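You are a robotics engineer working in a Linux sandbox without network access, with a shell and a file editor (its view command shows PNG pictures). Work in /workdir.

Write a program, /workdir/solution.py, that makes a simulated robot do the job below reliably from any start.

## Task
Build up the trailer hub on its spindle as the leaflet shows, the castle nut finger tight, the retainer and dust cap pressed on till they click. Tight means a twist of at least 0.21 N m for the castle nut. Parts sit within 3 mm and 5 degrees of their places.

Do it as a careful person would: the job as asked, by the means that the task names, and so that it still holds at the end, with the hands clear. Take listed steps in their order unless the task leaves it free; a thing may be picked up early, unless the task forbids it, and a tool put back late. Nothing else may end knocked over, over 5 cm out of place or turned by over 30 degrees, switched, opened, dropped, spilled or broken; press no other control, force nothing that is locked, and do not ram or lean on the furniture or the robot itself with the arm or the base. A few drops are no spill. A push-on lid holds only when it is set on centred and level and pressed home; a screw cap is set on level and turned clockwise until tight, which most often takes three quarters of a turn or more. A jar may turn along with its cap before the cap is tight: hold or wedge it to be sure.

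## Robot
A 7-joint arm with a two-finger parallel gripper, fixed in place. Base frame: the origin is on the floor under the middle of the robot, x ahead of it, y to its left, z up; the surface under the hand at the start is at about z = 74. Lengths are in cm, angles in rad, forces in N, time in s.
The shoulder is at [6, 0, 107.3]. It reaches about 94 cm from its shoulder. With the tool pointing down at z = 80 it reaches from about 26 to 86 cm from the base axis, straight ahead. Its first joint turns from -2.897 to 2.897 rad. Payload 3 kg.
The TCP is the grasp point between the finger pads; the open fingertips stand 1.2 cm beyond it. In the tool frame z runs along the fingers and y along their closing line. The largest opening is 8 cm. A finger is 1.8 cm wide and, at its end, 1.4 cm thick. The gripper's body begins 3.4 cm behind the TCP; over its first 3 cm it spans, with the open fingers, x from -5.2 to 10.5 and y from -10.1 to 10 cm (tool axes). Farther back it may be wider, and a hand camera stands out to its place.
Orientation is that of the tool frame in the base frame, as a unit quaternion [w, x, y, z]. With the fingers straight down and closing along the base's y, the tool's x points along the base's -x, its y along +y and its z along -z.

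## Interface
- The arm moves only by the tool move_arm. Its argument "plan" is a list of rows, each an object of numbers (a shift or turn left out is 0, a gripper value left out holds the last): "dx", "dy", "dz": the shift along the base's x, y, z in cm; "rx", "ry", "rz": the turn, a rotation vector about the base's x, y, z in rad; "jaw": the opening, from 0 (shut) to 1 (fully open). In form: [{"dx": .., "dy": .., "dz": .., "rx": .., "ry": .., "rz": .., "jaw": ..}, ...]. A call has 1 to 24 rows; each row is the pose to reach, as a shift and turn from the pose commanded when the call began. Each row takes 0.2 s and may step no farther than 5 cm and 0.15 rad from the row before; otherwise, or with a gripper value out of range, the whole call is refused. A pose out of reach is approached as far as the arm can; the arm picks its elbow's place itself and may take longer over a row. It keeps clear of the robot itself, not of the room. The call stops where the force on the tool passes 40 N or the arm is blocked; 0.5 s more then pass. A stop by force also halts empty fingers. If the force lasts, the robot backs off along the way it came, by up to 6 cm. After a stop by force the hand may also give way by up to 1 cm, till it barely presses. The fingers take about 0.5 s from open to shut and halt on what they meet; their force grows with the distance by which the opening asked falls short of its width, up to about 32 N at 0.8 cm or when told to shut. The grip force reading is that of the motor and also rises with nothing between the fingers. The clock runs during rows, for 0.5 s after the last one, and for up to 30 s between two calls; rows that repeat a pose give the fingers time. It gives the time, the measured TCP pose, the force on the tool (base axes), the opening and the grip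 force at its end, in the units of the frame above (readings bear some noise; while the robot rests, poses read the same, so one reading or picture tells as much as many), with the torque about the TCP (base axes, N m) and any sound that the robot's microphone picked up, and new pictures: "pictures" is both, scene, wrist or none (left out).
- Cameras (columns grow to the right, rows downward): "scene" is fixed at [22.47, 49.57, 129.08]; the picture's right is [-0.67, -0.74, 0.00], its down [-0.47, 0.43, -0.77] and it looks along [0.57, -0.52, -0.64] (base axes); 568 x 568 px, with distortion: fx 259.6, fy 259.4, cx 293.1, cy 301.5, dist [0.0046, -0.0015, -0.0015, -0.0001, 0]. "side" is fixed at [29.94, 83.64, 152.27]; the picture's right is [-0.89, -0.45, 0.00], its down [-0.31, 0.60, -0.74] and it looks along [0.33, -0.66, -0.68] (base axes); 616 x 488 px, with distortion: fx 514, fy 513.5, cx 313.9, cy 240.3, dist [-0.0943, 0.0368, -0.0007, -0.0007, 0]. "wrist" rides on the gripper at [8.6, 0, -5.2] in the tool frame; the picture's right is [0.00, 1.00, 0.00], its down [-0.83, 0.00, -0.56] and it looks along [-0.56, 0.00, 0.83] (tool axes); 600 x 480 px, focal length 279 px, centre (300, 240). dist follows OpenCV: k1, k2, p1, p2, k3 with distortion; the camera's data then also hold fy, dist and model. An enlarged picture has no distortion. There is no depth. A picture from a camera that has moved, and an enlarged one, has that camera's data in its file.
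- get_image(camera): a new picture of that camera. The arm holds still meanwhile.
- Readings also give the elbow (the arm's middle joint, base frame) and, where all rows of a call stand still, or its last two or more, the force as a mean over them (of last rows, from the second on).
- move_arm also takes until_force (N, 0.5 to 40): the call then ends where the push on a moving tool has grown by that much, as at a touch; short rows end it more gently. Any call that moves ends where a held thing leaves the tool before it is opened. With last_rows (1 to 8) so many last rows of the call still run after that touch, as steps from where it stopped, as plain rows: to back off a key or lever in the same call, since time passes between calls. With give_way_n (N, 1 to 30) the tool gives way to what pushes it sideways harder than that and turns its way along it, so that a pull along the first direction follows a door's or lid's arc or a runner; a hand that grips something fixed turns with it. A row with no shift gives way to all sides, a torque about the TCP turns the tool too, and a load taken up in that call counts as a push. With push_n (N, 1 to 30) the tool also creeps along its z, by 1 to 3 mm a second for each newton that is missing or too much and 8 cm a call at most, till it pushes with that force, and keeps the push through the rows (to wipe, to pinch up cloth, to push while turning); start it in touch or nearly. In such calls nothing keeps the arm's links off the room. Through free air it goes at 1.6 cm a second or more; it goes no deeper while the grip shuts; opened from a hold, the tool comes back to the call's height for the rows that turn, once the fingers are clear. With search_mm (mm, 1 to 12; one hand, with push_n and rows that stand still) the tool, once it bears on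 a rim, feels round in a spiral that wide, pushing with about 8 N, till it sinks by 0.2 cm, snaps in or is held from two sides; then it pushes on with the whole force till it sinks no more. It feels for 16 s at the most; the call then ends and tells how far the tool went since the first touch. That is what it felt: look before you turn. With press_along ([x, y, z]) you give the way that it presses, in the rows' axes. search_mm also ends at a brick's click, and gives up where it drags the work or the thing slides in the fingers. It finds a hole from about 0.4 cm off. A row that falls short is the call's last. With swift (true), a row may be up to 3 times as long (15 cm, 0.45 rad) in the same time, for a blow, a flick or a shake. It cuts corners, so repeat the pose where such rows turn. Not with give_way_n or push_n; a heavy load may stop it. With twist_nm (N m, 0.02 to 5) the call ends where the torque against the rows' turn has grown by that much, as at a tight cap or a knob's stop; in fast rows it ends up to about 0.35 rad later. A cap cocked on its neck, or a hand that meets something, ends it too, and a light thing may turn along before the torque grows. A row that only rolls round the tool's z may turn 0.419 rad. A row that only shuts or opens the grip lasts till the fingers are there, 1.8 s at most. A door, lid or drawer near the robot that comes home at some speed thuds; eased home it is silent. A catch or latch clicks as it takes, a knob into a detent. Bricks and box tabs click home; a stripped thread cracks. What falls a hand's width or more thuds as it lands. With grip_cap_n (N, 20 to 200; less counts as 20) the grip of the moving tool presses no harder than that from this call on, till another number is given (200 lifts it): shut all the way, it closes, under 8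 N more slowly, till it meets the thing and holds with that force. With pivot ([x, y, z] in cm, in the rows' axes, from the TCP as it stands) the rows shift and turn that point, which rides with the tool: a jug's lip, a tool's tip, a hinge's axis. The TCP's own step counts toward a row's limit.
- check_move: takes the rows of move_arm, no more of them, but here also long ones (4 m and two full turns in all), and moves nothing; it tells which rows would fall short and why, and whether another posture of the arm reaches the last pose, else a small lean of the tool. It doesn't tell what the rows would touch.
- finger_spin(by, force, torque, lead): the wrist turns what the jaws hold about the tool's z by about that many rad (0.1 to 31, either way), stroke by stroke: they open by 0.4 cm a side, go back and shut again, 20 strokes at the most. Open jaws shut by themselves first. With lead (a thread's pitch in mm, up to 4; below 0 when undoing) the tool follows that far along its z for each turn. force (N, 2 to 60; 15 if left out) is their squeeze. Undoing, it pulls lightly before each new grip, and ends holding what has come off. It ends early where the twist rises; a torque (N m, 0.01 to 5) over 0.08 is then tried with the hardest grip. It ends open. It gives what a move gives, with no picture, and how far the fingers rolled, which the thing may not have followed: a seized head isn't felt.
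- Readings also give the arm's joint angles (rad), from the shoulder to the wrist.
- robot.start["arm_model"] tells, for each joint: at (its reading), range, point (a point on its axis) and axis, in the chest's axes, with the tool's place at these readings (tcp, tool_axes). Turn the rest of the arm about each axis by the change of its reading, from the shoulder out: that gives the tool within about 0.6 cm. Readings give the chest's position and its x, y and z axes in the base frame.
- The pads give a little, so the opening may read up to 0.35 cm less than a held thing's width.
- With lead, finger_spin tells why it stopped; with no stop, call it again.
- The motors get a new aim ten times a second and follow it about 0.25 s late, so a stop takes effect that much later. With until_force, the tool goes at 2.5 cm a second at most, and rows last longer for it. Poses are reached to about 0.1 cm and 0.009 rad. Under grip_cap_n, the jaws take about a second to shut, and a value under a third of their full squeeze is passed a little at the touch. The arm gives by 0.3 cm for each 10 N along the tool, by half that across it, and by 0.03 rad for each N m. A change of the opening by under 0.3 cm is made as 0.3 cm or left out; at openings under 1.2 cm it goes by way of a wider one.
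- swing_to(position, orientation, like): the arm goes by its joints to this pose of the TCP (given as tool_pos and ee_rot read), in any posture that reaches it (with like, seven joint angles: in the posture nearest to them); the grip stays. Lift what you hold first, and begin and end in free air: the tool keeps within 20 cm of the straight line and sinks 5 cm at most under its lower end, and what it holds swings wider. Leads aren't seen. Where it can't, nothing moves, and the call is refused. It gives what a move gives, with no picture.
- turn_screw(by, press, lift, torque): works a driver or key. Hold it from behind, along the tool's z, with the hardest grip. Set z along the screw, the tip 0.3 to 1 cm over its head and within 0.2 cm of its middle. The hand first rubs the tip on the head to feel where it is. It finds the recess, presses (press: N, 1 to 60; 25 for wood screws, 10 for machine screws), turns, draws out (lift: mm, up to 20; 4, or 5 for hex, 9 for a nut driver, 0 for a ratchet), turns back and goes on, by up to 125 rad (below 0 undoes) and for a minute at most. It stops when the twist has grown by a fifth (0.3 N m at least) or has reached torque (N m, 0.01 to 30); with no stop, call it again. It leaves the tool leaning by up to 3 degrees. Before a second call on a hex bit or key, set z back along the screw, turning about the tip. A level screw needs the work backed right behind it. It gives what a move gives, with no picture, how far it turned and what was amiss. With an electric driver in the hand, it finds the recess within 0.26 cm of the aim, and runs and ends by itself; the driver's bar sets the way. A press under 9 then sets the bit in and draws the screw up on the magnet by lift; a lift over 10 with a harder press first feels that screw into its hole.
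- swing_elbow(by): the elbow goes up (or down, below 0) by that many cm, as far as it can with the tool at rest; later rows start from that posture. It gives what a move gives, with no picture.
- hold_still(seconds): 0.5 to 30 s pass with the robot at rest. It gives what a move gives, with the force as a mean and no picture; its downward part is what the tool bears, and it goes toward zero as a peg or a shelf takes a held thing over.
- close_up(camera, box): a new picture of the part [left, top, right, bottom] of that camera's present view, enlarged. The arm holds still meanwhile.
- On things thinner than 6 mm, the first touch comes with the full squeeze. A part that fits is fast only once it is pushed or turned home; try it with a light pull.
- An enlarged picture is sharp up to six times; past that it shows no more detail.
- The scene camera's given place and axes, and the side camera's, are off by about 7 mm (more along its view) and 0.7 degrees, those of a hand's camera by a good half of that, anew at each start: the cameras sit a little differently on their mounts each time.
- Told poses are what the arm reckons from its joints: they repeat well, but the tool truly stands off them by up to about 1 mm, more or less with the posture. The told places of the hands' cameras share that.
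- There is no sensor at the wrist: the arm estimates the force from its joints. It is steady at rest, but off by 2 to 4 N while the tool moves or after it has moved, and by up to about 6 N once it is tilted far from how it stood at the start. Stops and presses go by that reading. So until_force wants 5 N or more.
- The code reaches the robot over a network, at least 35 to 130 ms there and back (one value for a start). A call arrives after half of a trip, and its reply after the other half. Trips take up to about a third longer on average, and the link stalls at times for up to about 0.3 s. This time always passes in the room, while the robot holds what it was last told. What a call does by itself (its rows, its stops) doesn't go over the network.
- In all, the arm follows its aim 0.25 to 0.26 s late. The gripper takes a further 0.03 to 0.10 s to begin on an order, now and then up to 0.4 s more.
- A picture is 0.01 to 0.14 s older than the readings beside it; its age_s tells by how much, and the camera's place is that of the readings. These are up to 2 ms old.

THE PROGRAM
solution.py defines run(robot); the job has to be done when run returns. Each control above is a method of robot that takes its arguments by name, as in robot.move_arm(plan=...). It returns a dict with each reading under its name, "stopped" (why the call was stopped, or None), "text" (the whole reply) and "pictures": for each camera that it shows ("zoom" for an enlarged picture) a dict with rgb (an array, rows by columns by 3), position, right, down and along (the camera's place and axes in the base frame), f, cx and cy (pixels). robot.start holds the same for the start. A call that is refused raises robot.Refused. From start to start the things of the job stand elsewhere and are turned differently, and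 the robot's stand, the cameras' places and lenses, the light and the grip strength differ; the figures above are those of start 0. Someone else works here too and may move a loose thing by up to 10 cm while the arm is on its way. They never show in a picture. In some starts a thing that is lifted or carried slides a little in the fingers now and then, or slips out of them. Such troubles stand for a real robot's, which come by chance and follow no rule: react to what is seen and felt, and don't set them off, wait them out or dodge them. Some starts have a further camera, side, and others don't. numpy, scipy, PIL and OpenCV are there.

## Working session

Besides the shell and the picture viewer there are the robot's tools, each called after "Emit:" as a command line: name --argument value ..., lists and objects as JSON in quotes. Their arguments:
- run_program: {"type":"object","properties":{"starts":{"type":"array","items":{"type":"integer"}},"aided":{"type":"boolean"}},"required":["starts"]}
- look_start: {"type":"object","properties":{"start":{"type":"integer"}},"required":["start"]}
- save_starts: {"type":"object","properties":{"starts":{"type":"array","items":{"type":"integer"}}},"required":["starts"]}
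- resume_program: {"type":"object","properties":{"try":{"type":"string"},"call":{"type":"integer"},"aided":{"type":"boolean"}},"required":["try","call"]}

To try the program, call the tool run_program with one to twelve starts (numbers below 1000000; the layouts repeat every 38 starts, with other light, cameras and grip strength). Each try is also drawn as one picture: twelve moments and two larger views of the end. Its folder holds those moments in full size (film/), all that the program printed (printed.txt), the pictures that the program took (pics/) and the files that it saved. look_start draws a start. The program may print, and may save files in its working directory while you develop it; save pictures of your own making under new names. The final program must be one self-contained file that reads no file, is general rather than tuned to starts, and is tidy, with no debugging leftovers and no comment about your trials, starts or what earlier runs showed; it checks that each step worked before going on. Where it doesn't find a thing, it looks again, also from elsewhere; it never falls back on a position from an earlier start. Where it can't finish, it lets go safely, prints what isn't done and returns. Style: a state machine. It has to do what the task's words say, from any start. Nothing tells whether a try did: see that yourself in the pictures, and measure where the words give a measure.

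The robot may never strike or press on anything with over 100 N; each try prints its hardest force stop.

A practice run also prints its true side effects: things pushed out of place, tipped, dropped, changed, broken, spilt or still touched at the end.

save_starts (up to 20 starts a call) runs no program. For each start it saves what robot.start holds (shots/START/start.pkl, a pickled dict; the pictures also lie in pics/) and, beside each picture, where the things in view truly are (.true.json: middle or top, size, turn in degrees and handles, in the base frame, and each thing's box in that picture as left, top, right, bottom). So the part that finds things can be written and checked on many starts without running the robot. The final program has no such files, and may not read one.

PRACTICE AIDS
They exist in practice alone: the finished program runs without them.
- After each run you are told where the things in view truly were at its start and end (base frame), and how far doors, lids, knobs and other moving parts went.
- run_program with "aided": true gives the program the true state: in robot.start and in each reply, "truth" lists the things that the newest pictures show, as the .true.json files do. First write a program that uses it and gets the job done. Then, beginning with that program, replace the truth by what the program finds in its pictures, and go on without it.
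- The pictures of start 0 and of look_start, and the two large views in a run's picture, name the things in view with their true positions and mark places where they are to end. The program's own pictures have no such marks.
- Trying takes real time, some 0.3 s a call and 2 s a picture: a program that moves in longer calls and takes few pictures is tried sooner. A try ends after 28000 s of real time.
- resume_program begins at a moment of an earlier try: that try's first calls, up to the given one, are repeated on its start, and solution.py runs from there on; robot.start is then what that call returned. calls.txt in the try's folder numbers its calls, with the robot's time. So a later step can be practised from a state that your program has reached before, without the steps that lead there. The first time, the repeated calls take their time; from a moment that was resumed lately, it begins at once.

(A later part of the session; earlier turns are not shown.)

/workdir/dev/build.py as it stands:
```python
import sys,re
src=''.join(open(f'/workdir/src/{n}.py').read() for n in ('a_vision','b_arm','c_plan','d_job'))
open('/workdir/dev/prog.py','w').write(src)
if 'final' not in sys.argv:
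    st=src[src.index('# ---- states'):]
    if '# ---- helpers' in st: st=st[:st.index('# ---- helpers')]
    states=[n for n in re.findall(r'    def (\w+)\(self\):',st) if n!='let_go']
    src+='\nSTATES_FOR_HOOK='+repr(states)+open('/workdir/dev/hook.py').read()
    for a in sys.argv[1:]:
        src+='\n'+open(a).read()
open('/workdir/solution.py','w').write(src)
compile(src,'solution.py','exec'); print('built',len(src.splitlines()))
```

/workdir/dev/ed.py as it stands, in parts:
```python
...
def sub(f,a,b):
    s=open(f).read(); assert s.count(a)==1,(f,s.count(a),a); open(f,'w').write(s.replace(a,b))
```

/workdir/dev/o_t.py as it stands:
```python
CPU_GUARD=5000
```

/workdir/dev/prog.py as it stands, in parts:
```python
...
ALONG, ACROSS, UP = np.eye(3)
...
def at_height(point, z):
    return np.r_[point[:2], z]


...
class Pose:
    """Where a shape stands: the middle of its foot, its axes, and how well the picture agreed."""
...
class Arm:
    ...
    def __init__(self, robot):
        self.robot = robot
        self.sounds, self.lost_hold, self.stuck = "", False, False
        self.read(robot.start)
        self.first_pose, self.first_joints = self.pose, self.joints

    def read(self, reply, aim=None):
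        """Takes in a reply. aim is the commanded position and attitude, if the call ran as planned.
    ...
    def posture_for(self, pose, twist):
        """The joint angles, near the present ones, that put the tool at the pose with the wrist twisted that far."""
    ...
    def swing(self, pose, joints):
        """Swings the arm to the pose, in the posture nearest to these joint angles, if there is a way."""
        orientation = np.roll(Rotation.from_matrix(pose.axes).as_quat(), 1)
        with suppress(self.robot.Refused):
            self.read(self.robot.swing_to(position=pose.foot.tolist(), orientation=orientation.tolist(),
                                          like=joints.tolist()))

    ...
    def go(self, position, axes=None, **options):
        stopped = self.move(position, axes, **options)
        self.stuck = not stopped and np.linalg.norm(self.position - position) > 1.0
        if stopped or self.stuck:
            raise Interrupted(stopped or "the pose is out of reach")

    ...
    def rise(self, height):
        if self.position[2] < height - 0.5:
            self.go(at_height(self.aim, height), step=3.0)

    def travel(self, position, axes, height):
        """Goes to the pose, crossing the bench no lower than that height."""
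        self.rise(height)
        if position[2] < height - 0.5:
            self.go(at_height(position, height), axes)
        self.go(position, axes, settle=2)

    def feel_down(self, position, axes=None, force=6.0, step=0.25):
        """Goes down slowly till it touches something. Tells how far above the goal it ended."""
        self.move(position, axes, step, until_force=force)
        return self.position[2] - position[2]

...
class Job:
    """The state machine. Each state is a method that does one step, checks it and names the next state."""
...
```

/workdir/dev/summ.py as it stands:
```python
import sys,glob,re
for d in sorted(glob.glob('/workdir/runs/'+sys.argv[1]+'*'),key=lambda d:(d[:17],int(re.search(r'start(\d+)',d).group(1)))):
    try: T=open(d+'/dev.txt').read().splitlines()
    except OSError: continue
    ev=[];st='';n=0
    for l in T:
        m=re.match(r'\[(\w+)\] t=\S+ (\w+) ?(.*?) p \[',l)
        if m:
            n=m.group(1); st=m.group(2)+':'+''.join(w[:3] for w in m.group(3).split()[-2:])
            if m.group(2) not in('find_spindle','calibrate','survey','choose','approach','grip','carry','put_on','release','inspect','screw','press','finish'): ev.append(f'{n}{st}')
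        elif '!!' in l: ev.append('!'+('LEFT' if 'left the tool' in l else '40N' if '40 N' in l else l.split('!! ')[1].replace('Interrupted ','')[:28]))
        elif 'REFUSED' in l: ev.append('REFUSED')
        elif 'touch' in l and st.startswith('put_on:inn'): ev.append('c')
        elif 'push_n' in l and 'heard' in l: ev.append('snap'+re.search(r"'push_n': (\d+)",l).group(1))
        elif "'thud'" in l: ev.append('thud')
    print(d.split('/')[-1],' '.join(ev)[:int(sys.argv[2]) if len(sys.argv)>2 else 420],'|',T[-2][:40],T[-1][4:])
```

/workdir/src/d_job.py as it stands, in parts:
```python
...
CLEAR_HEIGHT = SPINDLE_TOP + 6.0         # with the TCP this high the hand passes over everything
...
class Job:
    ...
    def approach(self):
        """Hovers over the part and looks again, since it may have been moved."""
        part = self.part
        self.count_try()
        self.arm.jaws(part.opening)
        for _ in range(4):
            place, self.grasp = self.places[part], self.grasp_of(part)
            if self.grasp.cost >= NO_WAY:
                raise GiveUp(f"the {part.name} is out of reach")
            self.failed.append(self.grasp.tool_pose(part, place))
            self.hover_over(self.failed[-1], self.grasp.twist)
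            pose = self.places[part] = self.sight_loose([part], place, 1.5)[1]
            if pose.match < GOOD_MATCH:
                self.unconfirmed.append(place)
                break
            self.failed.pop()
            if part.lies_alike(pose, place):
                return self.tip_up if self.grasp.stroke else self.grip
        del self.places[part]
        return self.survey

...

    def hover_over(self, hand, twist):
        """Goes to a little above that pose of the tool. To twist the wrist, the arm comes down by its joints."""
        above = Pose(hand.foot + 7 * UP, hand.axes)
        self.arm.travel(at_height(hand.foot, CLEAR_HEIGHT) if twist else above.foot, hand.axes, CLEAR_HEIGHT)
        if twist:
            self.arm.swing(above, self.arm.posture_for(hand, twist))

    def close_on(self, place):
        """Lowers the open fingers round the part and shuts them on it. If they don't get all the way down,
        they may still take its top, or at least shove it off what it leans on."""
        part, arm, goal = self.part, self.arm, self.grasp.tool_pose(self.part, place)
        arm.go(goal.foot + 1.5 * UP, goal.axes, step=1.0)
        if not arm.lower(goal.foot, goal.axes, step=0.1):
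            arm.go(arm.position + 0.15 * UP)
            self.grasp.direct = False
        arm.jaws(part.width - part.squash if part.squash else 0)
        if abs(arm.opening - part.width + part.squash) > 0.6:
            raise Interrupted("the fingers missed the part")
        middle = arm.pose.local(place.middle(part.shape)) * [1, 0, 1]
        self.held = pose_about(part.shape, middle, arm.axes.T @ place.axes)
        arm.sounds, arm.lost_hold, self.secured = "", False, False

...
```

Emit:
resume_program --try "119_start106" --call 233

```text
start 106: the program ran to its end; ended at 492 s after 7 calls; force stops 0; side effects: hub cap is still touched; picture: runs/120_start106/film.png
truly, at the start (base frame, cm): grease seal middle [51.5, 28.8, 74.4], turned 27.0 degrees; taper bearing middle [65.3, 48.5, 74.7], turned -43.0 degrees; wheel hub middle [46.1, 57.2, 78.0], turned -114.0 degrees; taper bearing middle [74.7, 17.4, 74.8], turned 72.0 degrees; spindle washer middle [74.7, 8.9, 75.7], turned 83.0 degrees; castle nut middle [60.1, 38.7, 74.9], turned -126.0 degrees; nut retainer middle [63.4, 10.4, 74.5], turned 173.0 degrees; dust cap middle [82.9, 31.5, 75.6], turned -156.0 degrees
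truly, at the end (base frame, cm): grease seal middle [68.0, 35.0, 78.2], turned 24.0 degrees; taper bearing middle [68.0, 35.0, 79.5], turned -67.0 degrees; wheel hub middle [67.9, 35.0, 82.4], turned -150.0 degrees; taper bearing middle [67.9, 35.0, 85.0], turned 22.0 degrees; spindle washer middle [68.0, 35.0, 85.9], turned 121.0 degrees; castle nut middle [68.0, 35.0, 86.9], turned -71.0 degrees; nut retainer middle [68.0, 35.0, 88.0], turned -167.0 degrees; dust cap middle [44.1, 34.9, 109.4], turned 17.0 degrees
now [ 43.97  34.88 110.03] [ 2.23  0.97 -1.88  2.06  0.9   1.52  0.08] 4.63
same [ 43.98  34.89 110.02] [ 2.23  0.95 -1.88  2.06  0.89  1.51  0.09]
0.1 [ 43.97  34.87 110.02] [ 2.24  0.93 -1.87  2.06  0.87  1.5   0.1 ]
0.3 [ 43.97  34.87 110.02] [ 2.25  0.91 -1.87  2.06  0.85  1.48  0.11]
all refused it found no way there; nothing moved
up refused it found no way there; nothing moved
all refused it found no way there; nothing moved
END t 491.3 calls 4 pictures 1 cpu 1
```

```bash
cd /workdir; cat > /tmp/o_x.py <<'E'
def _x(self):
    a=self.arm; post=np.array([0.681, -0.115, 0.059, 2.128, 0.007, 1.134, 0.733])
    _print('now',a.position,a.joints,a.opening, self.robot.start['elbow'])
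    pose=a.pose
    for k in range(2):
        try:
            r=a.read(self.robot.swing_elbow(by=30)); _print('elbow',a.position,a.joints,r['elbow'],r['stopped'],r['time'],r['text'][:200])
        except self.robot.Refused as e: _print('refused',e)
    for name,p,j in (('all',pose,post),):
        o=np.roll(Rotation.from_matrix(p.axes).as_quat(),1)
        try:
            r=a.read(self.robot.swing_to(position=p.foot.tolist(),orientation=o.tolist(),like=j.tolist())); _print(name,a.position,a.joints,a.opening)
        except self.robot.Refused as e: _print(name,'refused',e)
Job.find_spindle=_x
E
python dev/build.py /tmp/o_x.py
```

```text
built 1782
```

Emit:
resume_program --try "119_start106" --call 233

```text
start 106: the program ran to its end; ended at 492 s after 4 calls; force stops 0; side effects: hub cap is still touched; picture: runs/121_start106/film.png
truly, at the start (base frame, cm): grease seal middle [51.5, 28.8, 74.4], turned 27.0 degrees; taper bearing middle [65.3, 48.5, 74.7], turned -43.0 degrees; wheel hub middle [46.1, 57.2, 78.0], turned -114.0 degrees; taper bearing middle [74.7, 17.4, 74.8], turned 72.0 degrees; spindle washer middle [74.7, 8.9, 75.7], turned 83.0 degrees; castle nut middle [60.1, 38.7, 74.9], turned -126.0 degrees; nut retainer middle [63.4, 10.4, 74.5], turned 173.0 degrees; dust cap middle [82.9, 31.5, 75.6], turned -156.0 degrees
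truly, at the end (base frame, cm): wheel hub middle [67.9, 35.0, 82.4], turned -150.0 degrees; taper bearing middle [67.9, 35.0, 85.0], turned 22.0 degrees; spindle washer middle [68.0, 35.0, 85.9], turned 121.0 degrees; castle nut middle [68.0, 35.0, 86.9], turned -71.0 degrees; nut retainer middle [68.0, 35.0, 88.0], turned -167.0 degrees; dust cap middle [44.2, 34.9, 109.4], turned 17.0 degrees
now [ 43.97  34.88 110.03] [ 2.23  0.97 -1.88  2.06  0.9   1.52  0.08] 4.63 [-2.7, 24.29, 127.3]
elbow [ 44.04  34.83 110.02] [ 2.68  0.28 -2.03  2.12  0.28  1.17  0.52] [4.51, 9.02, 138.69] None 490.4 time: 490.4
tool_pos: [44.04, 34.83, 110.02]
ee_rot: [0.0, -0.004, 1.0, -0.001]
force: [-0.3, -0.4, -2.5]
wrist_torque: [0.15, 0.12, -0.09]
opening: 4.63
gripper_force: 39.7
joint angles: [2.684, 0.28
elbow [ 44.01  34.86 110.04] [ 2.85  0.22 -2.16  2.12  0.2   1.15  0.58] [5.78, 7.19, 139.09] None 491.4 time: 491.4
tool_pos: [44.01, 34.86, 110.04]
ee_rot: [-0.001, -0.004, 1.0, -0.001]
force: [-1.1, 0.5, -2.3]
wrist_torque: [0.1, -0.13, 0.17]
opening: 4.63
gripper_force: 40.0
joint angles: [2.845, 0.2
all refused it found no way there; nothing moved
END t 491.4 calls 3 pictures 1 cpu 0
```

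```bash
cd /workdir; cp src_v8/d_job.py src/d_job.py; cat > /tmp/e6.py <<'E'
import sys; sys.path.insert(0,'/workdir/dev')
from ed import *
sub(B,'''        self.sounds, self.lost_hold, self.stuck = "", False, False
''','''        self.sounds, self.lost_hold, self.stuck, self.twisted = "", False, False, False
''')
sub(B,'''            self.go(at_height(self.aim, height), step=3.0)

''','''            self.go(at_height(self.aim, height), step=3.0)
        if self.twisted:                 # left so, the elbow would swing farther out as the arm folds
            self.twisted = False
            with suppress(self.robot.Refused):
                self.read(self.robot.swing_elbow(by=30))

''')
sub(B,'''    def feel_down(self''','''    def hover(self, pose, twist, height):
        """Travels to a little above the pose. To twist the wrist, the arm comes down by its joints."""
        above = Pose(pose.foot + 7 * UP, pose.axes)
        self.travel(at_height(pose.foot, height) if twist else above.foot, pose.axes, height)
        if twist:
            self.swing(above, self.posture_for(pose, twist))
            self.twisted = True

    def feel_down(self''')
s=open(D).read(); a=s.index('    def hover_over('); b=s.index('    def close_on(')
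open(D,'w').write(s[:a]+s[b:])
sub(D,'self.hover_over(self.failed[-1], self.grasp.twist)','self.arm.hover(self.failed[-1], self.grasp.twist, CLEAR_HEIGHT)')
E
python /tmp/e6.py; python dev/build.py dev/o_t.py; diff -r src_v7 src
```

```text
built 1772
diff -r src_v7/b_arm.py src/b_arm.py
33a34,43
> def wrist_of(positions, axes, twist=0.0):
>     """For each pose of the tool, the wrist's middle and the axis that it bends about.
>     A twist takes the wrist that far round the tool's z, from the side that faces the shoulder."""
>     along = axes[:, :, 2]
>     knuckle = positions - 20.7 * along
>     hinge = unit(np.cross(knuckle - SHOULDER, along))
>     hinge = np.cos(twist) * hinge + np.sin(twist) * np.cross(along, hinge)
>     return knuckle - 8.8 * np.cross(along, hinge), hinge
> 
> 
39c49
<         self.sounds, self.lost_hold, self.stuck = "", False, False
---
>         self.sounds, self.lost_hold, self.stuck, self.twisted = "", False, False, False
81a92,107
>     def posture_for(self, pose, twist):
>         """The joint angles, near the present ones, that put the tool at the pose with the wrist twisted that far."""
>         model, wrist = self.robot.start["arm_model"], wrist_of(pose.foot[None], pose.axes[None], twist)[0][0]
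> 
>         def misfit(joints):
>             links = [Pose(SHOULDER * UP)]
>             for point, axis, angle in zip(np.array(model["point"]), np.array(model["axis"]), joints - model["at"]):
>                 axes = links[-1].axes @ turn(angle * axis)
>                 links.append(Pose(links[-1].place(point) - axes @ point, axes))
>             return np.r_[links[7].place(np.array(model["tcp"])) - pose.foot,
>                          20 * (links[7].axes @ np.transpose(model["tool_axes"]) - pose.axes).ravel(),
>                          links[5].place(np.array(model["point"][5])) - wrist]
> 
>         low, high = np.transpose(model["range"])
>         return least_squares(misfit, np.clip(self.joints, low, high), bounds=(low, high)).x
> 
128a155,158
>         if self.twisted:                 # left so, the elbow would swing farther out as the arm folds
>             self.twisted = False
>             with suppress(self.robot.Refused):
>                 self.read(self.robot.swing_elbow(by=30))
135a166,173
> 
>     def hover(self, pose, twist, height):
>         """Travels to a little above the pose. To twist the wrist, the arm comes down by its joints."""
>         above = Pose(pose.foot + 7 * UP, pose.axes)
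>         self.travel(at_height(pose.foot, height) if twist else above.foot, pose.axes, height)
>         if twist:
>             self.swing(above, self.posture_for(pose, twist))
>             self.twisted = True
diff -r src_v7/c_plan.py src/c_plan.py
51a52,53
> WRIST_TWISTS = (-0.5, -0.25, 0.25, 0.5)
> TWISTING_COST = 4.0                      # of swinging the arm into another posture for a grasp
98,107c100,101
< def wrist_of(positions, axes):
<     """Where the wrist's middle is for each pose of the tool."""
<     along = axes[:, :, 2]
<     knuckle = positions - 20.7 * along
<     out = knuckle - SHOULDER
<     return knuckle - 8.8 * unit(out - (out * along).sum(1, keepdims=True) * along)
< 
< 
< def within_reach(positions, axes):
<     """For each pose of the tool, whether the arm's length and the wrist's roll and bend allow it.
---
> def within_reach(positions, axes, twist=0.0):
>     """For each pose of the tool, whether the arm's length, the elbow's swing and the wrist's roll and bend allow it.
109,110c103,106
<     roll = np.arctan2(-axes[:, 0, 1], axes[:, 1, 1]) - bearing(positions)
<     stretch = np.linalg.norm(wrist_of(positions, axes) - SHOULDER, axis=1)
---
>     roll = wrap(np.arctan2(-axes[:, 0, 1], axes[:, 1, 1]) - bearing(positions) - ROLL_MIDDLE)
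>     wrist, hinge = wrist_of(positions, axes, twist)
>     stretch = np.linalg.norm(wrist - SHOULDER, axis=1)
>     forearm_slant = 0.21 + np.arccos(np.minimum((stretch + 476 / stretch) / 78.56, 1))    # off the line to the shoulder
112c108,109
<     return ((np.abs(wrap(roll - ROLL_MIDDLE)) < ROLL_REACH) & (stretch < ARM_LENGTH - 0.2)
---
>     return ((np.maximum(np.abs(roll), np.abs(roll + twist)) < ROLL_REACH) & (stretch < ARM_LENGTH - 0.2)
>             & (np.abs((hinge * unit(wrist - SHOULDER)).sum(1)) < 0.9 * np.sin(forearm_slant))
122c119
<     def room(self, positions, axes, opening):
---
>     def room(self, positions, axes, opening, twist=0.0):
126c123
<         wrist = wrist_of(positions, axes)
---
>         wrist, left = wrist_of(positions, axes, twist)
128,129c125
<         left = unit(np.cross(axes[:, :, 2], back))
<         forearm = [wrist + along * back + side * left for along in (0, 5, 10, 15, 20) for side in (-0.5, 3.5, 7.5)]
---
>         forearm = [wrist + along * back + side * left for along in (0, 5, 10, 15, 20) for side in (-0.5, 3, 6, 9)]
152c148
<     def cost(self, positions, axes, opening):
---
>     def cost(self, positions, axes, opening, twist=0.0):
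154c150
<         room = self.room(positions, axes, opening)
---
>         room = self.room(positions, axes, opening, twist)
167a164
>     twist: float = 0.0                   # of the wrist, to keep the forearm off the spindle
185c182
< def plan_grasp(part, pose, surroundings, floor=BENCH):
---
> def plan_grasp(part, pose, surroundings, floor=BENCH, twist=0.0):
206c203
<     able &= within_reach(positions, axes)
---
>     able &= within_reach(positions, axes, twist)
212,213c209,211
<             + 12 * left_over + 0.3 * np.abs(wrap(yaws - bearing(middle))) + NO_WAY * ~able)
<     cost[able] += surroundings.cost(positions[able], axes[able], part.opening)
---
>             + 12 * left_over + 0.3 * np.abs(wrap(yaws - bearing(middle))) + TWISTING_COST * bool(twist)
>             + NO_WAY * ~able)
>     cost[able] += surroundings.cost(positions[able], axes[able], part.opening, twist)
216c214
<     return Grasp(axes[best], positions[best] - middle, cost[best], direct)
---
>     return Grasp(axes[best], positions[best] - middle, cost[best], direct, twist)
diff -r src_v7/d_job.py src/d_job.py
121,122c121,126
<         options = [plan_tipping(part.shape, place, surroundings)] if place.lying else []
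<         return min([*options, plan_grasp(part, place, surroundings)], key=lambda grasp: grasp.cost)
---
>         options = [plan_grasp(part, place, surroundings)]
>         if options[0].cost > 2 * TWISTING_COST:
>             options += [plan_grasp(part, place, surroundings, twist=twist) for twist in WRIST_TWISTS]
>         if place.lying:
>             options.append(plan_tipping(part.shape, place, surroundings))
>         return min(options, key=lambda grasp: grasp.cost)
357c361
<             return alone.room(hand.foot[None], hand.axes[None], self.wanted.opening)
---
>             return alone.room(hand.foot[None], hand.axes[None], self.wanted.opening, free.twist)
380c384
<             self.arm.travel(self.failed[-1].foot + 7 * UP, self.grasp.axes, CLEAR_HEIGHT)
---
>             self.arm.hover(self.failed[-1], self.grasp.twist, CLEAR_HEIGHT)
```

Emit:
run_program --starts '[106,333,383]'

```text
start 106: the program ran to its end; ended at 1464 s after 426 calls; force stops 3, the hardest at 40 N; side effects: none; picture: runs/122_start106/film.png
truly, at the start (base frame, cm): grease seal middle [51.5, 28.8, 74.4], turned 27.0 degrees; taper bearing middle [65.3, 48.5, 74.7], turned -43.0 degrees; wheel hub middle [46.1, 57.2, 78.0], turned -114.0 degrees; taper bearing middle [74.7, 17.4, 74.8], turned 72.0 degrees; spindle washer middle [74.7, 8.9, 75.7], turned 83.0 degrees; castle nut middle [60.1, 38.7, 74.9], turned -126.0 degrees; nut retainer middle [63.4, 10.4, 74.5], turned 173.0 degrees; dust cap middle [82.9, 31.5, 75.6], turned -156.0 degrees
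truly, at the end (base frame, cm): grease seal middle [68.0, 35.0, 78.2], turned 24.0 degrees; taper bearing middle [68.0, 35.0, 79.5], turned -67.0 degrees; wheel hub middle [68.0, 35.1, 82.4], turned -149.0 degrees; taper bearing middle [68.0, 35.0, 85.0], turned 33.0 degrees; spindle washer middle [67.9, 35.0, 85.9], turned 137.0 degrees; castle nut middle [68.0, 35.0, 86.9], turned -117.0 degrees; nut retainer middle [68.0, 35.0, 88.0], turned -165.0 degrees; dust cap middle [68.0, 35.0, 87.4], turned 46.0 degrees; leaflet middle [100.6, 42.7, 87.3], turned -87.0 degrees; washer rest middle [74.7, 8.9, 74.8], turned -7.0 degrees
The hub is built up.
END t 1463.8 calls 426 pictures 85 cpu 79

start 333: the program ran to its end; ended at 766 s after 391 calls; force stops 0; side effects: none; picture: runs/122_start333/film.png
truly, at the start (base frame, cm): grease seal middle [59.3, 51.3, 74.4], turned -107.0 degrees; taper bearing middle [90.7, 24.1, 74.7], turned 152.0 degrees; wheel hub middle [58.6, 29.4, 78.0], turned 11.0 degrees; taper bearing middle [65.8, 14.9, 74.8], turned 128.0 degrees; spindle washer middle [57.0, 1.2, 75.7], turned 59.0 degrees; castle nut middle [77.2, 13.5, 74.9], turned -178.0 degrees; nut retainer middle [85.0, 31.1, 74.5], turned -113.0 degrees; dust cap middle [73.0, 40.9, 75.6], turned 15.0 degrees; washer rest middle [57.0, 1.2, 74.8], turned -31.0 degrees
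truly, at the end (base frame, cm): grease seal middle [73.0, 25.0, 78.2], turned -129.0 degrees; taper bearing middle [73.0, 25.0, 79.5], turned -23.0 degrees; wheel hub middle [73.0, 25.0, 82.4], turned 21.0 degrees; taper bearing middle [73.0, 25.0, 85.0], turned 46.0 degrees; spindle washer middle [73.0, 25.0, 85.9], turned 111.0 degrees; castle nut middle [73.0, 25.0, 86.9], turned 100.0 degrees; nut retainer middle [73.0, 25.0, 88.0], turned 107.0 degrees; dust cap middle [73.0, 25.0, 87.4], turned 95.0 degrees; leaflet middle [105.7, 31.6, 87.3], turned -89.0 degrees
The hub is built up.
END t 766.1 calls 391 pictures 95 cpu 85

start 383: the program ran to its end; ended at 1877 s after 688 calls; force stops 1, the hardest at 40 N; side effects: none; picture: runs/122_start383/film.png
truly, at the start (base frame, cm): grease seal middle [26.3, 52.5, 74.4], turned 145.0 degrees; taper bearing middle [45.5, 38.4, 74.7], turned -41.0 degrees; wheel hub middle [42.9, 67.7, 78.0], turned 139.0 degrees; taper bearing middle [61.6, 29.0, 74.8], turned 113.0 degrees; spindle washer middle [78.9, 23.4, 75.7], turned 103.0 degrees; castle nut middle [80.2, 47.1, 74.9], turned -51.0 degrees; nut retainer middle [53.2, 33.1, 74.5], turned -17.0 degrees; dust cap middle [70.0, 35.1, 75.6], turned -154.0 degrees
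truly, at the end (base frame, cm): grease seal middle [58.7, 44.6, 78.2], turned 115.0 degrees; taper bearing middle [58.7, 44.6, 79.5], turned -45.0 degrees; wheel hub middle [58.6, 44.5, 82.4], turned 130.0 degrees; taper bearing middle [58.7, 44.6, 85.0], turned 85.0 degrees; spindle washer middle [58.7, 44.6, 85.9], turned 131.0 degrees; castle nut middle [23.5, 52.1, 75.4], turned 74.0 degrees; nut retainer middle [53.2, 33.1, 74.5], turned -17.0 degrees; dust cap middle [62.5, 21.1, 75.6], turned 122.0 degrees
Stopped: the castle nut couldn't be fitted. Not fitted: castle nut, nut retainer, dust cap.
END t 1877.4 calls 688 pictures 211 cpu 828
```

```bash
cd /workdir; python dev/summ.py 122 2500
```

```text
122_start106 16find_leaflet:gresea 87set_down:casnut thud !LEFT 88recover:casnut 105set_down:casnut 206take_off:casnut 218recover:casnut 222take_off:casnut 233recover:casnut 237take_off:casnut 248recover:casnut 252take_off:casnut !40N 261recover:casnut 261set_down:casnut !LEFT 262recover:casnut 266take_off:casnut 277recover:casnut 281take_off:casnut 292recover:casnut 296take_off:casnut 308recover:casnut 312take_off:casnut 332recover:casnut 332set_down:casnut snap30 snap20 | The hub is built up. t 1463.8 calls 426 pictures 85 cpu 79
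122_start333 16find_leaflet:gresea 65set_down:innbea 112set_down:outbea 134set_down:casnut !LEFT 135recover:casnut 150set_down:casnut 172set_down:nutret !LEFT 221recover:outbea !LEFT 237recover:outbea thud !LEFT 298recover:casnut thud !LEFT 338recover:nutret snap20 snap10 | The hub is built up. t 766.1 calls 391 pictures 95 cpu 85
122_start383 16find_leaflet:gresea 153set_down:duscap 175set_down:casnut thud !LEFT 178recover:casnut 199set_down:casnut 224set_down:casnut !GiveUp the castle nut couldn | Stopped: the castle nut couldn't be fitt t 1877.4 calls 688 pictures 211 cpu 828
```

```bash
cd /workdir; awk '/approach castle/{c++} c>=1' runs/122_start383/dev.txt | cut -c1-175 | grep -v "choose" | head -150
```

```text
[165] t=251.1 approach castle nut p [ 41.86  27.58 110.01] op 7.01
    fit[48] NUT [80.42 47.21 73.98] tilt 0.0 m 0.94 
    grasp roll 0.38 tilt 0.58 shift [-0.47 -0.64  0.91] cost 22.9 direct False twist 0.0 q [ 0.38  1.25  0.3   0.93 -0.01  0.46 -0.53]
[169] t=257.5 grip castle nut p [79.77 46.48 82.72] op 4.9
    fit[49] NUT [80.39 47.19 74.  ] tilt 0.0 m 0.93 
[175] t=268.2 set_down castle nut p [79.85 46.57 77.85] op 3.07 held [0.3  0.   1.98] [-0.55 -0.   -0.84]
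      178 move_arm {} p [45.28, 58.37, 79.65] F [-0.4, -1.3, -0.7] op 0.0 {'row 3: the held thing left the tool', 'heard': 'thud'}
   !! Interrupted stopped in row 3: the held thing left the tool; the commanded pose is now the measured one
[178] t=273.8 recover castle nut p [45.28 58.37 79.65] op 0.0 held [0.3  0.   1.98] [-0.55 -0.   -0.84]
[180] t=276.6 survey castle nut p [45.24 58.3  93.06] op 5.21
    fit[51] NUT [44.13 56.91 74.09] tilt 0.0 m 0.62 
[184] t=280.3 approach castle nut p [ 41.87  27.68 110.06] op 5.21
    fit[52] NUT [44.03 56.71 74.35] tilt 0.0 m 0.57 
    fallen[52] NUT [44.03 56.69 75.69] tilt 180.0 m 0.97 
    fit[53] NUT [44.11 56.58 74.41] tilt 0.0 m 0.59 
    fallen[53] NUT [44.11 56.58 75.7 ] tilt 179.8 m 0.96 
    grasp roll -1.50 tilt 0.42 shift [0.   0.   0.37] cost 24.8 direct False twist 0.0 q [ 1.13  0.75 -0.09  1.64 -0.5   0.83  1.95]
[192] t=307.3 grip castle nut p [43.99 56.66 82.21] op 4.9
    fit[54] NUT [44.1  56.61 75.7 ] tilt 179.8 m 0.92 
      196 move_arm {'until_force': 6} p [44.11, 56.67, 75.62] F [-0.1, 0.8, -0.1] op 4.9 {"row 15: touch; the commanded pose now lies on the row's line, as far
      197 move_arm {} p [44.07, 56.59, 75.59] F [-1.4, -0.5, -0.6] op 3.35 {'row 1: the force on the tool passed its limit at 40 N (the readings 
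[199] t=326.4 set_down castle nut p [44.08 56.56 77.58] op 2.85 held [-0.06 -0.   -0.09] [0.41 0.   0.91]
      203 move_arm {'until_force': 6} p [35.28, 46.09, 76.02] F [-0.9, -0.6, 0.5] op 2.85 {"row 14: touch; the commanded pose now lies on the row's line, as far
      204 move_arm {'push_n': 18, 'press_along': [0, 0, -1]} p [36.22, 47.66, 75.81] F [-1.9, -4.6, 16.1] op 2.82 {}
[207] t=345.4 survey castle nut p [37.36 49.4  77.24] op 5.24
    fit[56] NUT [33.94 44.95 74.34] tilt 0.0 m 0.59 
    fit[57] NUT [52.04 45.64 74.81] tilt 0.0 m 0.10 
    fit[58] NUT [56.87 35.95 80.35] tilt 0.0 m 0.10 
    fit[59] NUT [33.94 45.02 74.23] tilt 0.0 m 0.60 
    fallen[59] NUT [33.95 44.89 75.74] tilt 179.6 m 0.90 
[214] t=349.8 approach castle nut p [ 41.82  27.65 110.01] op 5.24
    fit[60] NUT [33.95 45.01 74.4 ] tilt 0.0 m 0.59 
    fallen[60] NUT [33.95 45.01 75.69] tilt 179.9 m 0.95 
    grasp roll -0.23 tilt 0.42 shift [0.   0.   0.36] cost 24.5 direct False twist 0.0 q [ 0.95  0.41 -0.09  2.32 -1.48  0.    1.57]
[218] t=375.2 grip castle nut p [33.91 44.9  82.25] op 4.93
    fit[61] NUT [33.93 44.99 75.69] tilt 179.9 m 0.96 
      222 move_arm {'until_force': 6} p [33.92, 44.99, 75.53] F [0.1, -0.8, 0.1] op 4.93 {"row 16: touch; the commanded pose now lies on the row's line, as far
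[224] t=398.0 set_down castle nut p [33.97 44.96 77.53] op 2.85 held [-0.08 -0.   -0.13] [0.41 0.   0.91]
      228 move_arm {'until_force': 6} p [22.53, 51.03, 76.0] F [0.7, -1.8, 5.4] op 2.85 {"row 14: touch; the commanded pose now lies on the row's line, as far
      229 move_arm {'push_n': 18, 'press_along': [0, 0, -1]} p [23.03, 52.67, 75.58] F [-2.2, -5.8, 19.4] op 2.85 {}
[232] t=416.0 survey castle nut p [23.69 54.75 77.12] op 5.15
    fit[63] NUT [23.59 52.63 74.  ] tilt 0.0 m 0.14 
    fit[64] NUT [51.12 45.18 74.8 ] tilt 0.0 m 0.13 
    fit[65] NUT [59.21 37.09 74.81] tilt 0.0 m 0.14 
    fit[66] NUT [23.64 52.63 74.  ] tilt 0.0 m 0.12 
    fallen[66] NUT [24.01 52.9  75.4 ] tilt 90.3 m 0.82 
[239] t=420.8 approach castle nut p [ 41.87  27.63 109.95] op 5.15
    fit[67] NUT [23.91 53.05 74.06] tilt 0.0 m 0.20 
    fallen[67] NUT [23.57 51.9  75.33] tilt 89.8 m 0.84 
    fit[68] NUT [23.56 51.8  74.06] tilt 0.0 m 0.21 
    fallen[68] NUT [23.88 52.89 75.23] tilt 90.2 m 0.97 
    fit[69] NUT [23.76 52.55 73.91] tilt 0.0 m 0.15 
    fallen[69] NUT [23.57 51.9  75.34] tilt 89.8 m 0.84 
    fit[70] NUT [23.55 51.76 74.06] tilt 0.0 m 0.23 
    fallen[70] NUT [23.89 52.88 75.25] tilt 90.2 m 0.98 
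    grasp roll -3.11 tilt 0.42 shift [0. 0. 0.] cost 6.4 direct False twist 0.0 q [ 0.39  0.97  1.01  1.78 -0.77  1.37 -2.68]
[258] t=491.8 survey castle nut p [23.81 52.73 82.33] op 4.87
    fit[72] NUT [23.68 52.5  74.  ] tilt 0.0 m 0.16 
    fit[73] NUT [51.15 45.15 74.8 ] tilt 0.0 m 0.08 
    fit[74] NUT [59.5  36.96 74.8 ] tilt 0.0 m 0.14 
    fit[75] NUT [23.68 52.49 74.01] tilt 0.0 m 0.15 
    fallen[75] NUT [23.99 52.92 75.39] tilt 90.3 m 0.88 
[267] t=511.2 approach castle nut p [ 41.88  27.67 110.  ] op 4.87
    fit[76] NUT [23.88 53.05 74.05] tilt 0.0 m 0.18 
    fallen[76] NUT [23.55 51.92 75.32] tilt 89.7 m 0.81 
    fit[77] NUT [23.53 51.77 74.05] tilt 0.0 m 0.24 
    fallen[77] NUT [23.87 52.9  75.26] tilt 90.3 m 0.96 
    fit[78] NUT [23.72 52.47 73.96] tilt 0.0 m 0.18 
    fallen[78] NUT [23.57 51.91 75.34] tilt 89.8 m 0.81 
    fit[79] NUT [23.54 51.77 74.05] tilt 0.0 m 0.21 
    fallen[79] NUT [23.89 52.9  75.26] tilt 90.2 m 0.96 
    grasp roll -3.11 tilt 0.42 shift [0. 0. 0.] cost 6.4 direct False twist 0.0 q [ 0.44  0.92  0.95  1.78 -0.71  1.33 -2.72]
[286] t=582.9 survey castle nut p [23.81 52.75 82.31] op 4.87
    fit[81] NUT [23.7  52.5  73.98] tilt 0.0 m 0.14 
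    fit[82] NUT [59.21 37.08 74.8 ] tilt 0.0 m 0.16 
    fit[83] NUT [51.14 45.26 74.  ] tilt 0.0 m 0.12 
    fit[84] NUT [23.59 52.63 73.96] tilt 0.0 m 0.12 
    fallen[84] NUT [24.   52.89 75.41] tilt 90.4 m 0.87 
[295] t=602.7 approach castle nut p [ 41.87  27.65 109.98] op 4.87
    fit[85] NUT [23.72 52.53 73.92] tilt 0.0 m 0.20 
    fallen[85] NUT [23.58 51.9  75.34] tilt 89.9 m 0.81 
    fit[86] NUT [23.53 51.73 74.02] tilt 0.0 m 0.21 
    fallen[86] NUT [23.88 52.89 75.26] tilt 90.2 m 0.95 
    fit[87] NUT [23.56 52.7  73.98] tilt 0.0 m 0.15 
    fallen[87] NUT [23.57 51.91 75.34] tilt 89.8 m 0.83 
    fit[88] NUT [23.53 51.73 74.03] tilt 0.0 m 0.20 
    fallen[88] NUT [23.88 52.88 75.25] tilt 90.2 m 0.97 
    grasp roll -3.11 tilt 0.42 shift [0. 0. 0.] cost 6.4 direct False twist 0.0 q [ 0.45  0.91  0.93  1.78 -0.69  1.32 -2.72]
[314] t=677.4 survey castle nut p [23.88 52.75 82.33] op 4.87
    fit[90] NUT [23.58 52.71 73.99] tilt 0.0 m 0.18 
    fit[91] NUT [51.38 45.59 73.99] tilt 0.0 m 0.10 
    fit[92] NUT [59.39 36.95 74.8 ] tilt 0.0 m 0.09 
    fit[93] NUT [23.72 52.52 73.99] tilt 0.0 m 0.18 
    fallen[93] NUT [24.04 52.91 75.41] tilt 90.3 m 0.87 
[323] t=697.2 approach castle nut p [ 41.84  27.66 110.02] op 4.87
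    fit[94] NUT [23.68 52.57 73.93] tilt 0.0 m 0.14 
    fallen[94] NUT [23.55 51.93 75.33] tilt 89.8 m 0.80 
    fit[95] NUT [23.54 51.77 74.04] tilt 0.0 m 0.22 
    fallen[95] NUT [23.88 52.9  75.24] tilt 90.3 m 0.97 
    fit[96] NUT [23.9  53.01 74.09] tilt 0.0 m 0.18 
    fallen[96] NUT [23.56 51.91 75.32] tilt 89.8 m 0.81 
    fit[97] NUT [23.51 51.73 74.05] tilt 0.0 m 0.22 
    fallen[97] NUT [23.85 52.88 75.27] tilt 90.2 m 0.96 
    grasp roll -3.11 tilt 0.42 shift [0. 0. 0.] cost 6.4 direct False twist 0.0 q [ 0.44  0.91  0.94  1.78 -0.7   1.32 -2.72]
[342] t=771.1 survey castle nut p [23.79 52.77 82.29] op 4.87
    fit[99] NUT [23.74 52.55 73.98] tilt 0.0 m 0.13 
    fit[100] NUT [60.37 38.13 74.  ] tilt 0.0 m 0.12 
    fit[101] NUT [50.21 42.13 80.35] tilt 0.0 m 0.08 
    fit[102] NUT [23.79 52.51 73.97] tilt 0.0 m 0.14 
    fallen[102] NUT [24.04 52.96 75.39] tilt 90.3 m 0.79 
[351] t=790.8 approach castle nut p [ 41.79  27.69 110.02] op 4.87
    fit[103] NUT [23.96 52.99 74.08] tilt 0.0 m 0.18 
    fallen[103] NUT [23.58 51.9  75.35] tilt 89.9 m 0.81 
    fit[104] NUT [23.53 51.75 74.04] tilt 0.0 m 0.20 
    fallen[104] NUT [23.89 52.89 75.26] tilt 90.2 m 0.97 
    fit[105] NUT [23.74 52.38 73.99] tilt 0.0 m 0.21 
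    fallen[105] NUT [23.56 51.89 75.33] tilt 89.9 m 0.83 
    fit[106] NUT [23.53 51.77 74.05] tilt 0.0 m 0.19 
    fallen[106] NUT [23.88 52.89 75.25] tilt 90.2 m 0.98 
    grasp roll -3.11 tilt 0.42 shift [0. 0. 0.] cost 6.4 direct False twist 0.0 q [ 0.45  0.91  0.94  1.78 -0.7   1.32 -2.72]
[370] t=859.5 survey castle nut p [23.81 52.73 82.27] op 4.87
    fit[108] NUT [23.71 52.54 73.98] tilt 0.0 m 0.13 
    fit[109] NUT [51.23 45.21 74.8 ] tilt 0.0 m 0.11 
    fit[110] NUT [60.26 38.04 74.8 ] tilt 0.0 m 0.11 
    fit[111] NUT [23.69 52.6  73.98] tilt 0.0 m 0.16 
    fallen[111] NUT [24.03 52.91 75.42] tilt 90.4 m 0.85 
[379] t=880.0 approach castle nut p [ 41.81  27.59 110.04] op 4.87
    fit[112] NUT [23.87 53.06 74.05] tilt 0.0 m 0.22 
    fallen[112] NUT [23.56 51.9  75.34] tilt 89.8 m 0.84 
    fit[113] NUT [23.53 51.72 74.02] tilt 0.0 m 0.22 
    fallen[113] NUT [23.87 52.89 75.26] tilt 90.2 m 0.96 
    fit[114] NUT [23.93 52.42 74.1 ] tilt 0.0 m 0.15 
    fallen[114] NUT [23.56 51.89 75.32] tilt 89.8 m 0.81 
    fit[115] NUT [23.55 51.8  74.06] tilt 0.0 m 0.22 
    fallen[115] NUT [23.88 52.9  75.24] tilt 90.3 m 0.97 
    grasp roll -3.11 tilt 0.42 shift [0. 0. 0.] cost 6.4 direct False twist 0.0 q [ 0.45  0.92  0.94  1.78 -0.7   1.33 -2.72]
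[398] t=951.7 survey castle nut p [23.78 52.74 82.27] op 4.87
    fit[117] NUT [23.69 52.46 74.  ] tilt 0.0 m 0.12 
    fit[118] NUT [59.8  37.85 74.8 ] tilt 0.0 m 0.14 
    fit[119] NUT [51.48 45.65 74.  ] tilt 0.0 m 0.14 
    fit[120] NUT [23.49 52.74 73.99] tilt 0.0 m 0.15 
    fallen[120] NUT [24.01 52.91 75.41] tilt 90.4 m 0.88 
[407] t=969.2 approach castle nut p [ 41.79  27.66 109.97] op 4.87
    fit[121] NUT [23.93 53.1  74.01] tilt 0.0 m 0.18 
    fallen[121] NUT [23.56 51.91 75.32] tilt 89.8 m 0.82 
    fit[122] NUT [23.54 51.76 74.04] tilt 0.0 m 0.21 
    fallen[122] NUT [23.89 52.91 75.26] tilt 90.3 m 0.98 
    fit[123] NUT [23.87 53.05 74.08] tilt 0.0 m 0.17 
    fallen[123] NUT [23.56 51.92 75.33] tilt 89.8 m 0.79 
    fit[124] NUT [23.53 51.77 74.05] tilt 0.0 m 0.24 
```

```bash
cd /workdir; awk '/^\[18[0-9]\]/{p=1} /^\[36[0-9]\]/{p=0} p' runs/122_start106/dev.txt | cut -c1-230 | sed 's/; the commanded.*//' | head -130
```

```text
[182] t=299.0 survey spindle washer p [67.95 34.98 94.14] op 6.08
[184] t=301.6 choose spindle washer p [ 43.97  34.88 110.  ] op 6.08
[184] t=301.6 approach castle nut p [ 43.97  34.88 110.  ] op 6.08
    fit[55] NUT [48.98 26.57 73.96] tilt 0.0 m 0.94 
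    grasp roll -0.52 tilt -0.00 shift [0.   0.   0.91] cost 0.2 direct True twist 0.0 q [ 0.68  0.33 -0.12  2.37  0.09  0.45  0.46]
[188] t=306.4 grip castle nut p [49.05 26.49 82.85] op 4.87
    fit[56] NUT [48.97 26.57 73.94] tilt 0.0 m 0.97 
[194] t=317.5 carry castle nut p [48.98 26.56 77.74] op 2.8 held [ 0.04 -0.    1.83] [ 0.  0. -1.]
    fit[57] NUT [67.95 34.94 90.32] tilt 0.2 m 0.93 
[197] t=321.1 put_on castle nut p [67.93 34.95 92.16] op 2.8 held [-0.01 -0.02  1.84] [ 0.  0. -1.]
      199 move_arm {'until_force': 6} p [68.0, 35.01, 88.56] F [0.6, 0.3, -0.7] op 2.8 {"row 6: touch
[199] t=325.3 screw castle nut p [68.   35.01 88.56] op 2.8 held [-0.01 -0.02  1.84] [ 0.  0. -1.]
      200 finger_spin {'by': 31, 'force': 15, 'torque': 0.35, 'lead': 1.5} p [68.0, 34.99, 88.05] F [-1.8, 2.0, -3.0] op 4.42 {'fingers rolled': 17.802}
      201 finger_spin {'by': 31, 'force': 15, 'torque': 0.35, 'lead': 1.5} p [67.92, 34.96, 87.63] F [-0.8, 0.4, -0.2] op 4.44 {'the force on the tool passed its limit at 40 N (the readings are fro
[203] t=454.4 inspect castle nut p [67.92 34.96 87.61] op 5.24
    fit[58] NUT [67.97 34.96 85.96] tilt 0.2 m 0.95 
[206] t=456.6 take_off castle nut p [67.96 35.03 94.12] op 5.24
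      213 finger_spin {'by': -31, 'force': 15, 'torque': 1.0499999999999998, 'lead': -1.5} p [67.82, 35.08, 88.3] F [-1.4, -0.2, -0.2] op 4.4 {'the twist at the wrist rose to the torque asked for', 'fingers rolle
      214 finger_spin {'by': -31, 'force': 15, 'torque': 1.0499999999999998, 'lead': -1.5} p [65.29, 35.07, 88.07] F [0.9, 0.2, -0.9] op 0.0 {'the grip shut on nothing', 'fingers rolled': -0.716}
[216] t=588.4 carry castle nut p [65.29 35.05 90.12] op 0.0 held [ 0.   -0.    1.86] [ 0.  0. -1.]
[218] t=591.5 recover castle nut p [68.01 34.92 92.09] op 0.0 held [ 0.   -0.    1.86] [ 0.  0. -1.]
[220] t=593.2 inspect castle nut p [68.04 34.98 93.05] op 5.24
    fit[59] NUT [67.96 34.96 85.97] tilt 0.4 m 0.98 
[222] t=594.4 take_off castle nut p [67.96 35.01 94.15] op 5.24
      229 finger_spin {'by': -31, 'force': 15, 'torque': 1.0499999999999998, 'lead': -1.5} p [67.87, 32.54, 87.65] F [0.3, 0.9, -1.5] op 0.0 {'the grip shut on nothing', 'fingers rolled': -0.716}
[231] t=625.3 carry castle nut p [67.8  32.56 89.67] op 0.0 held [-0.01  0.01  1.8 ] [ 0.01 -0.01 -1.  ]
[233] t=628.5 recover castle nut p [67.97 34.99 92.03] op 0.0 held [-0.01  0.01  1.8 ] [ 0.01 -0.01 -1.  ]
[235] t=630.4 inspect castle nut p [67.94 35.   93.12] op 5.18
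    fit[60] NUT [67.97 34.96 85.96] tilt 0.2 m 0.97 
[237] t=631.6 take_off castle nut p [67.96 34.97 94.14] op 5.18
      244 finger_spin {'by': -31, 'force': 15, 'torque': 1.0499999999999998, 'lead': -1.5} p [68.0, 32.52, 87.66] F [-2.0, 0.2, -1.9] op 0.0 {'the grip shut on nothing', 'fingers rolled': -0.716}
[246] t=662.6 carry castle nut p [67.99 32.48 89.66] op 0.0 held [-0.04 -0.    1.79] [-0.  0. -1.]
[248] t=665.7 recover castle nut p [67.94 35.05 92.13] op 0.0 held [-0.04 -0.    1.79] [-0.  0. -1.]
[250] t=667.7 inspect castle nut p [67.93 35.01 93.09] op 5.18
    fit[61] NUT [67.96 34.95 85.95] tilt 0.1 m 0.96 
[252] t=668.8 take_off castle nut p [67.96 34.92 94.05] op 5.18
      259 finger_spin {'by': -31, 'force': 15, 'torque': 1.0499999999999998, 'lead': -1.5} p [68.04, 34.86, 87.91] F [-3.8, 0.2, 0.9] op 2.93 {'the force on the tool passed its limit at 40 N (the readings are fro
      261 move_arm {} p [68.04, 34.84, 88.75] F [-4.7, -2.4, -4.6] op 2.44 {'row 4: the force on the tool passed its limit at 40 N (the readings 
   !! Interrupted stopped in row 4: the force on the tool passed its limit at 40 N (the readings are from after the stop)
[261] t=708.0 recover castle nut p [68.04 34.84 88.75] op 2.44 held [0.01 0.   1.81] [-0. -0. -1.]
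[261] t=708.0 set_down castle nut p [68.04 34.84 88.75] op 2.44 held [0.01 0.   1.81] [-0. -0. -1.]
      262 move_arm {} p [68.05, 34.84, 92.24] F [-0.9, -0.2, -0.9] op 0.0 {'row 2: the held thing left the tool'}
   !! Interrupted stopped in row 2: the held thing left the tool
[262] t=709.2 recover castle nut p [68.05 34.84 92.24] op 0.0 held [0.01 0.   1.81] [-0. -0. -1.]
[264] t=711.7 inspect castle nut p [68.02 34.84 92.96] op 5.24
    fit[62] NUT [67.97 34.95 85.94] tilt 0.2 m 0.95 
[266] t=714.4 take_off castle nut p [67.92 34.98 94.05] op 5.24
      273 finger_spin {'by': -31, 'force': 15, 'torque': 1.0499999999999998, 'lead': -1.5} p [68.34, 32.5, 87.63] F [1.3, 0.4, -2.0] op 0.0 {'the grip shut on nothing', 'fingers rolled': -0.716}
[275] t=745.9 carry castle nut p [68.3  32.49 89.59] op 0.0 held [-0.01  0.01  1.79] [ 0.   -0.01 -1.  ]
[277] t=749.4 recover castle nut p [67.98 34.97 92.1 ] op 0.0 held [-0.01  0.01  1.79] [ 0.   -0.01 -1.  ]
[279] t=751.3 inspect castle nut p [67.97 34.96 93.11] op 5.22
    fit[63] NUT [67.96 34.95 85.96] tilt 0.1 m 0.96 
[281] t=752.5 take_off castle nut p [67.97 34.96 94.09] op 5.22
      288 finger_spin {'by': -31, 'force': 15, 'torque': 1.0499999999999998, 'lead': -1.5} p [70.43, 33.72, 87.71] F [-0.7, -0.4, -0.1] op 0.0 {'the grip shut on nothing', 'fingers rolled': -1.518}
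[290] t=786.4 carry castle nut p [70.42 33.72 89.63] op 0.0 held [0.02 0.   1.79] [ 0. -0. -1.]
[292] t=790.9 recover castle nut p [67.95 34.95 92.16] op 0.0 held [0.02 0.   1.79] [ 0. -0. -1.]
[294] t=792.9 inspect castle nut p [67.98 34.96 93.13] op 5.17
    fit[64] NUT [67.99 34.95 85.97] tilt 0.1 m 0.96 
[296] t=794.0 take_off castle nut p [67.97 34.97 94.12] op 5.17
      303 finger_spin {'by': -31, 'force': 15, 'torque': 1.0499999999999998, 'lead': -1.5} p [67.92, 35.16, 88.41] F [0.3, 0.3, 1.2] op 4.4 {'fingers rolled': -15.307}
      304 finger_spin {'by': -31, 'force': 15, 'torque': 1.0499999999999998, 'lead': -1.5} p [65.5, 36.05, 88.06] F [-1.5, 1.5, -1.2] op 0.0 {'the grip shut on nothing', 'fingers rolled': -0.716}
[306] t=912.3 carry castle nut p [65.45 36.07 90.02] op 0.0 held [ 0.01 -0.    1.79] [-0.  0. -1.]
[308] t=917.0 recover castle nut p [68.   35.   92.17] op 0.0 held [ 0.01 -0.    1.79] [-0.  0. -1.]
[310] t=919.1 inspect castle nut p [68.01 35.   93.1 ] op 5.17
    fit[65] NUT [67.96 34.96 85.98] tilt 0.1 m 0.94 
[312] t=920.3 take_off castle nut p [67.98 34.96 94.13] op 5.17
      319 finger_spin {'by': -31, 'force': 15, 'torque': 1.0499999999999998, 'lead': -1.5} p [68.01, 35.03, 88.02] F [-1.5, -0.4, -1.1] op 4.38 {'fingers rolled': -7.959}
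      320 finger_spin {'by': -31, 'force': 15, 'torque': 1.0499999999999998, 'lead': -1.5} p [68.0, 34.99, 88.59] F [-1.7, -0.2, -1.9] op 4.4 {'fingers rolled': -15.708}
      321 finger_spin {'by': -31, 'force': 15, 'torque': 1.0499999999999998, 'lead': -1.5} p [67.99, 34.98, 89.13] F [-2.8, 1.3, -0.2] op 4.4 {'fingers rolled': -15.708}
      322 finger_spin {'by': -31, 'force': 15, 'torque': 1.0499999999999998, 'lead': -1.5} p [68.01, 35.02, 89.94] F [-0.9, 0.7, -2.4] op 2.49 {'it has come off its thread and is still held', 'fingers rolled': -3.
[324] t=1161.9 carry castle nut p [68.01 34.99 91.95] op 2.48 held [ 0.01 -0.    1.79] [-0.  0. -1.]
    fit[66] NUT [68.12 35.21 89.49] tilt 14.0 m 0.34 
    fit[67] NUT [67.91 35.5  89.28] tilt 3.9 m 0.33 
    fit[68] NUT [67.51 35.28 95.58] tilt 18.9 m 0.42 
[332] t=1179.7 recover castle nut p [67.97 34.99 98.07] op 2.48 held [ 0.01 -0.    1.79] [-0.  0. -1.]
[332] t=1179.7 set_down castle nut p [67.97 34.99 98.07] op 2.48 held [ 0.01 -0.    1.79] [-0.  0. -1.]
      335 move_arm {'until_force': 6} p [50.15, 42.73, 76.56] F [-2.9, 1.2, 0.3] op 2.48 {"row 11: touch
      336 move_arm {'until_force': 12} p [50.19, 42.77, 76.55] F [-2.4, 1.6, 0.1] op 2.48 {"row 4: touch
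[339] t=1194.5 survey castle nut p [50.12 42.72 79.56] op 5.18
    fit[70] NUT [50.15 42.73 74.01] tilt 0.0 m 0.85 
[344] t=1200.2 choose castle nut p [ 43.93  34.84 110.02] op 5.18
[344] t=1200.2 approach castle nut p [ 43.93  34.84 110.02] op 5.18
    fit[71] NUT [50.19 42.79 73.96] tilt 0.0 m 0.92 
    grasp roll 0.21 tilt -0.00 shift [0.   0.   0.91] cost 0.1 direct True twist 0.0 q [ 0.67  0.55  0.1   1.97 -0.09  0.63 -0.16]
[348] t=1206.6 grip castle nut p [50.16 42.7  82.8 ] op 4.89
    fit[72] NUT [50.2  42.79 73.95] tilt 0.0 m 0.98 
[354] t=1217.8 carry castle nut p [50.15 42.75 77.71] op 2.79 held [0.01 0.   1.8 ] [-0. -0. -1.]
    fit[73] NUT [68.02 34.96 90.27] tilt 0.2 m 0.95 
[357] t=1221.4 put_on castle nut p [67.98 34.96 92.13] op 2.8 held [-0.03 -0.02  1.86] [-0.01 -0.   -1.  ]
[359] t=1225.6 screw castle nut p [67.91 34.95 88.59] op 2.8 held [-0.03 -0.02  1.86] [-0.01 -0.   -1.  ]
      360 finger_spin {'by': 31, 'force': 15, 'torque': 0.35, 'lead': 1.5} p [67.93, 35.11, 88.06] F [-1.8, 0.1, -0.6] op 4.42 {'fingers rolled': 17.802}
      361 finger_spin {'by': 31, 'force': 15, 'torque': 0.35, 'lead': 1.5} p [68.02, 35.04, 87.62] F [-2.3, 2.8, -0.1] op 4.34 {'the twist at the wrist rose to the torque asked for', 'fingers rolle
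```

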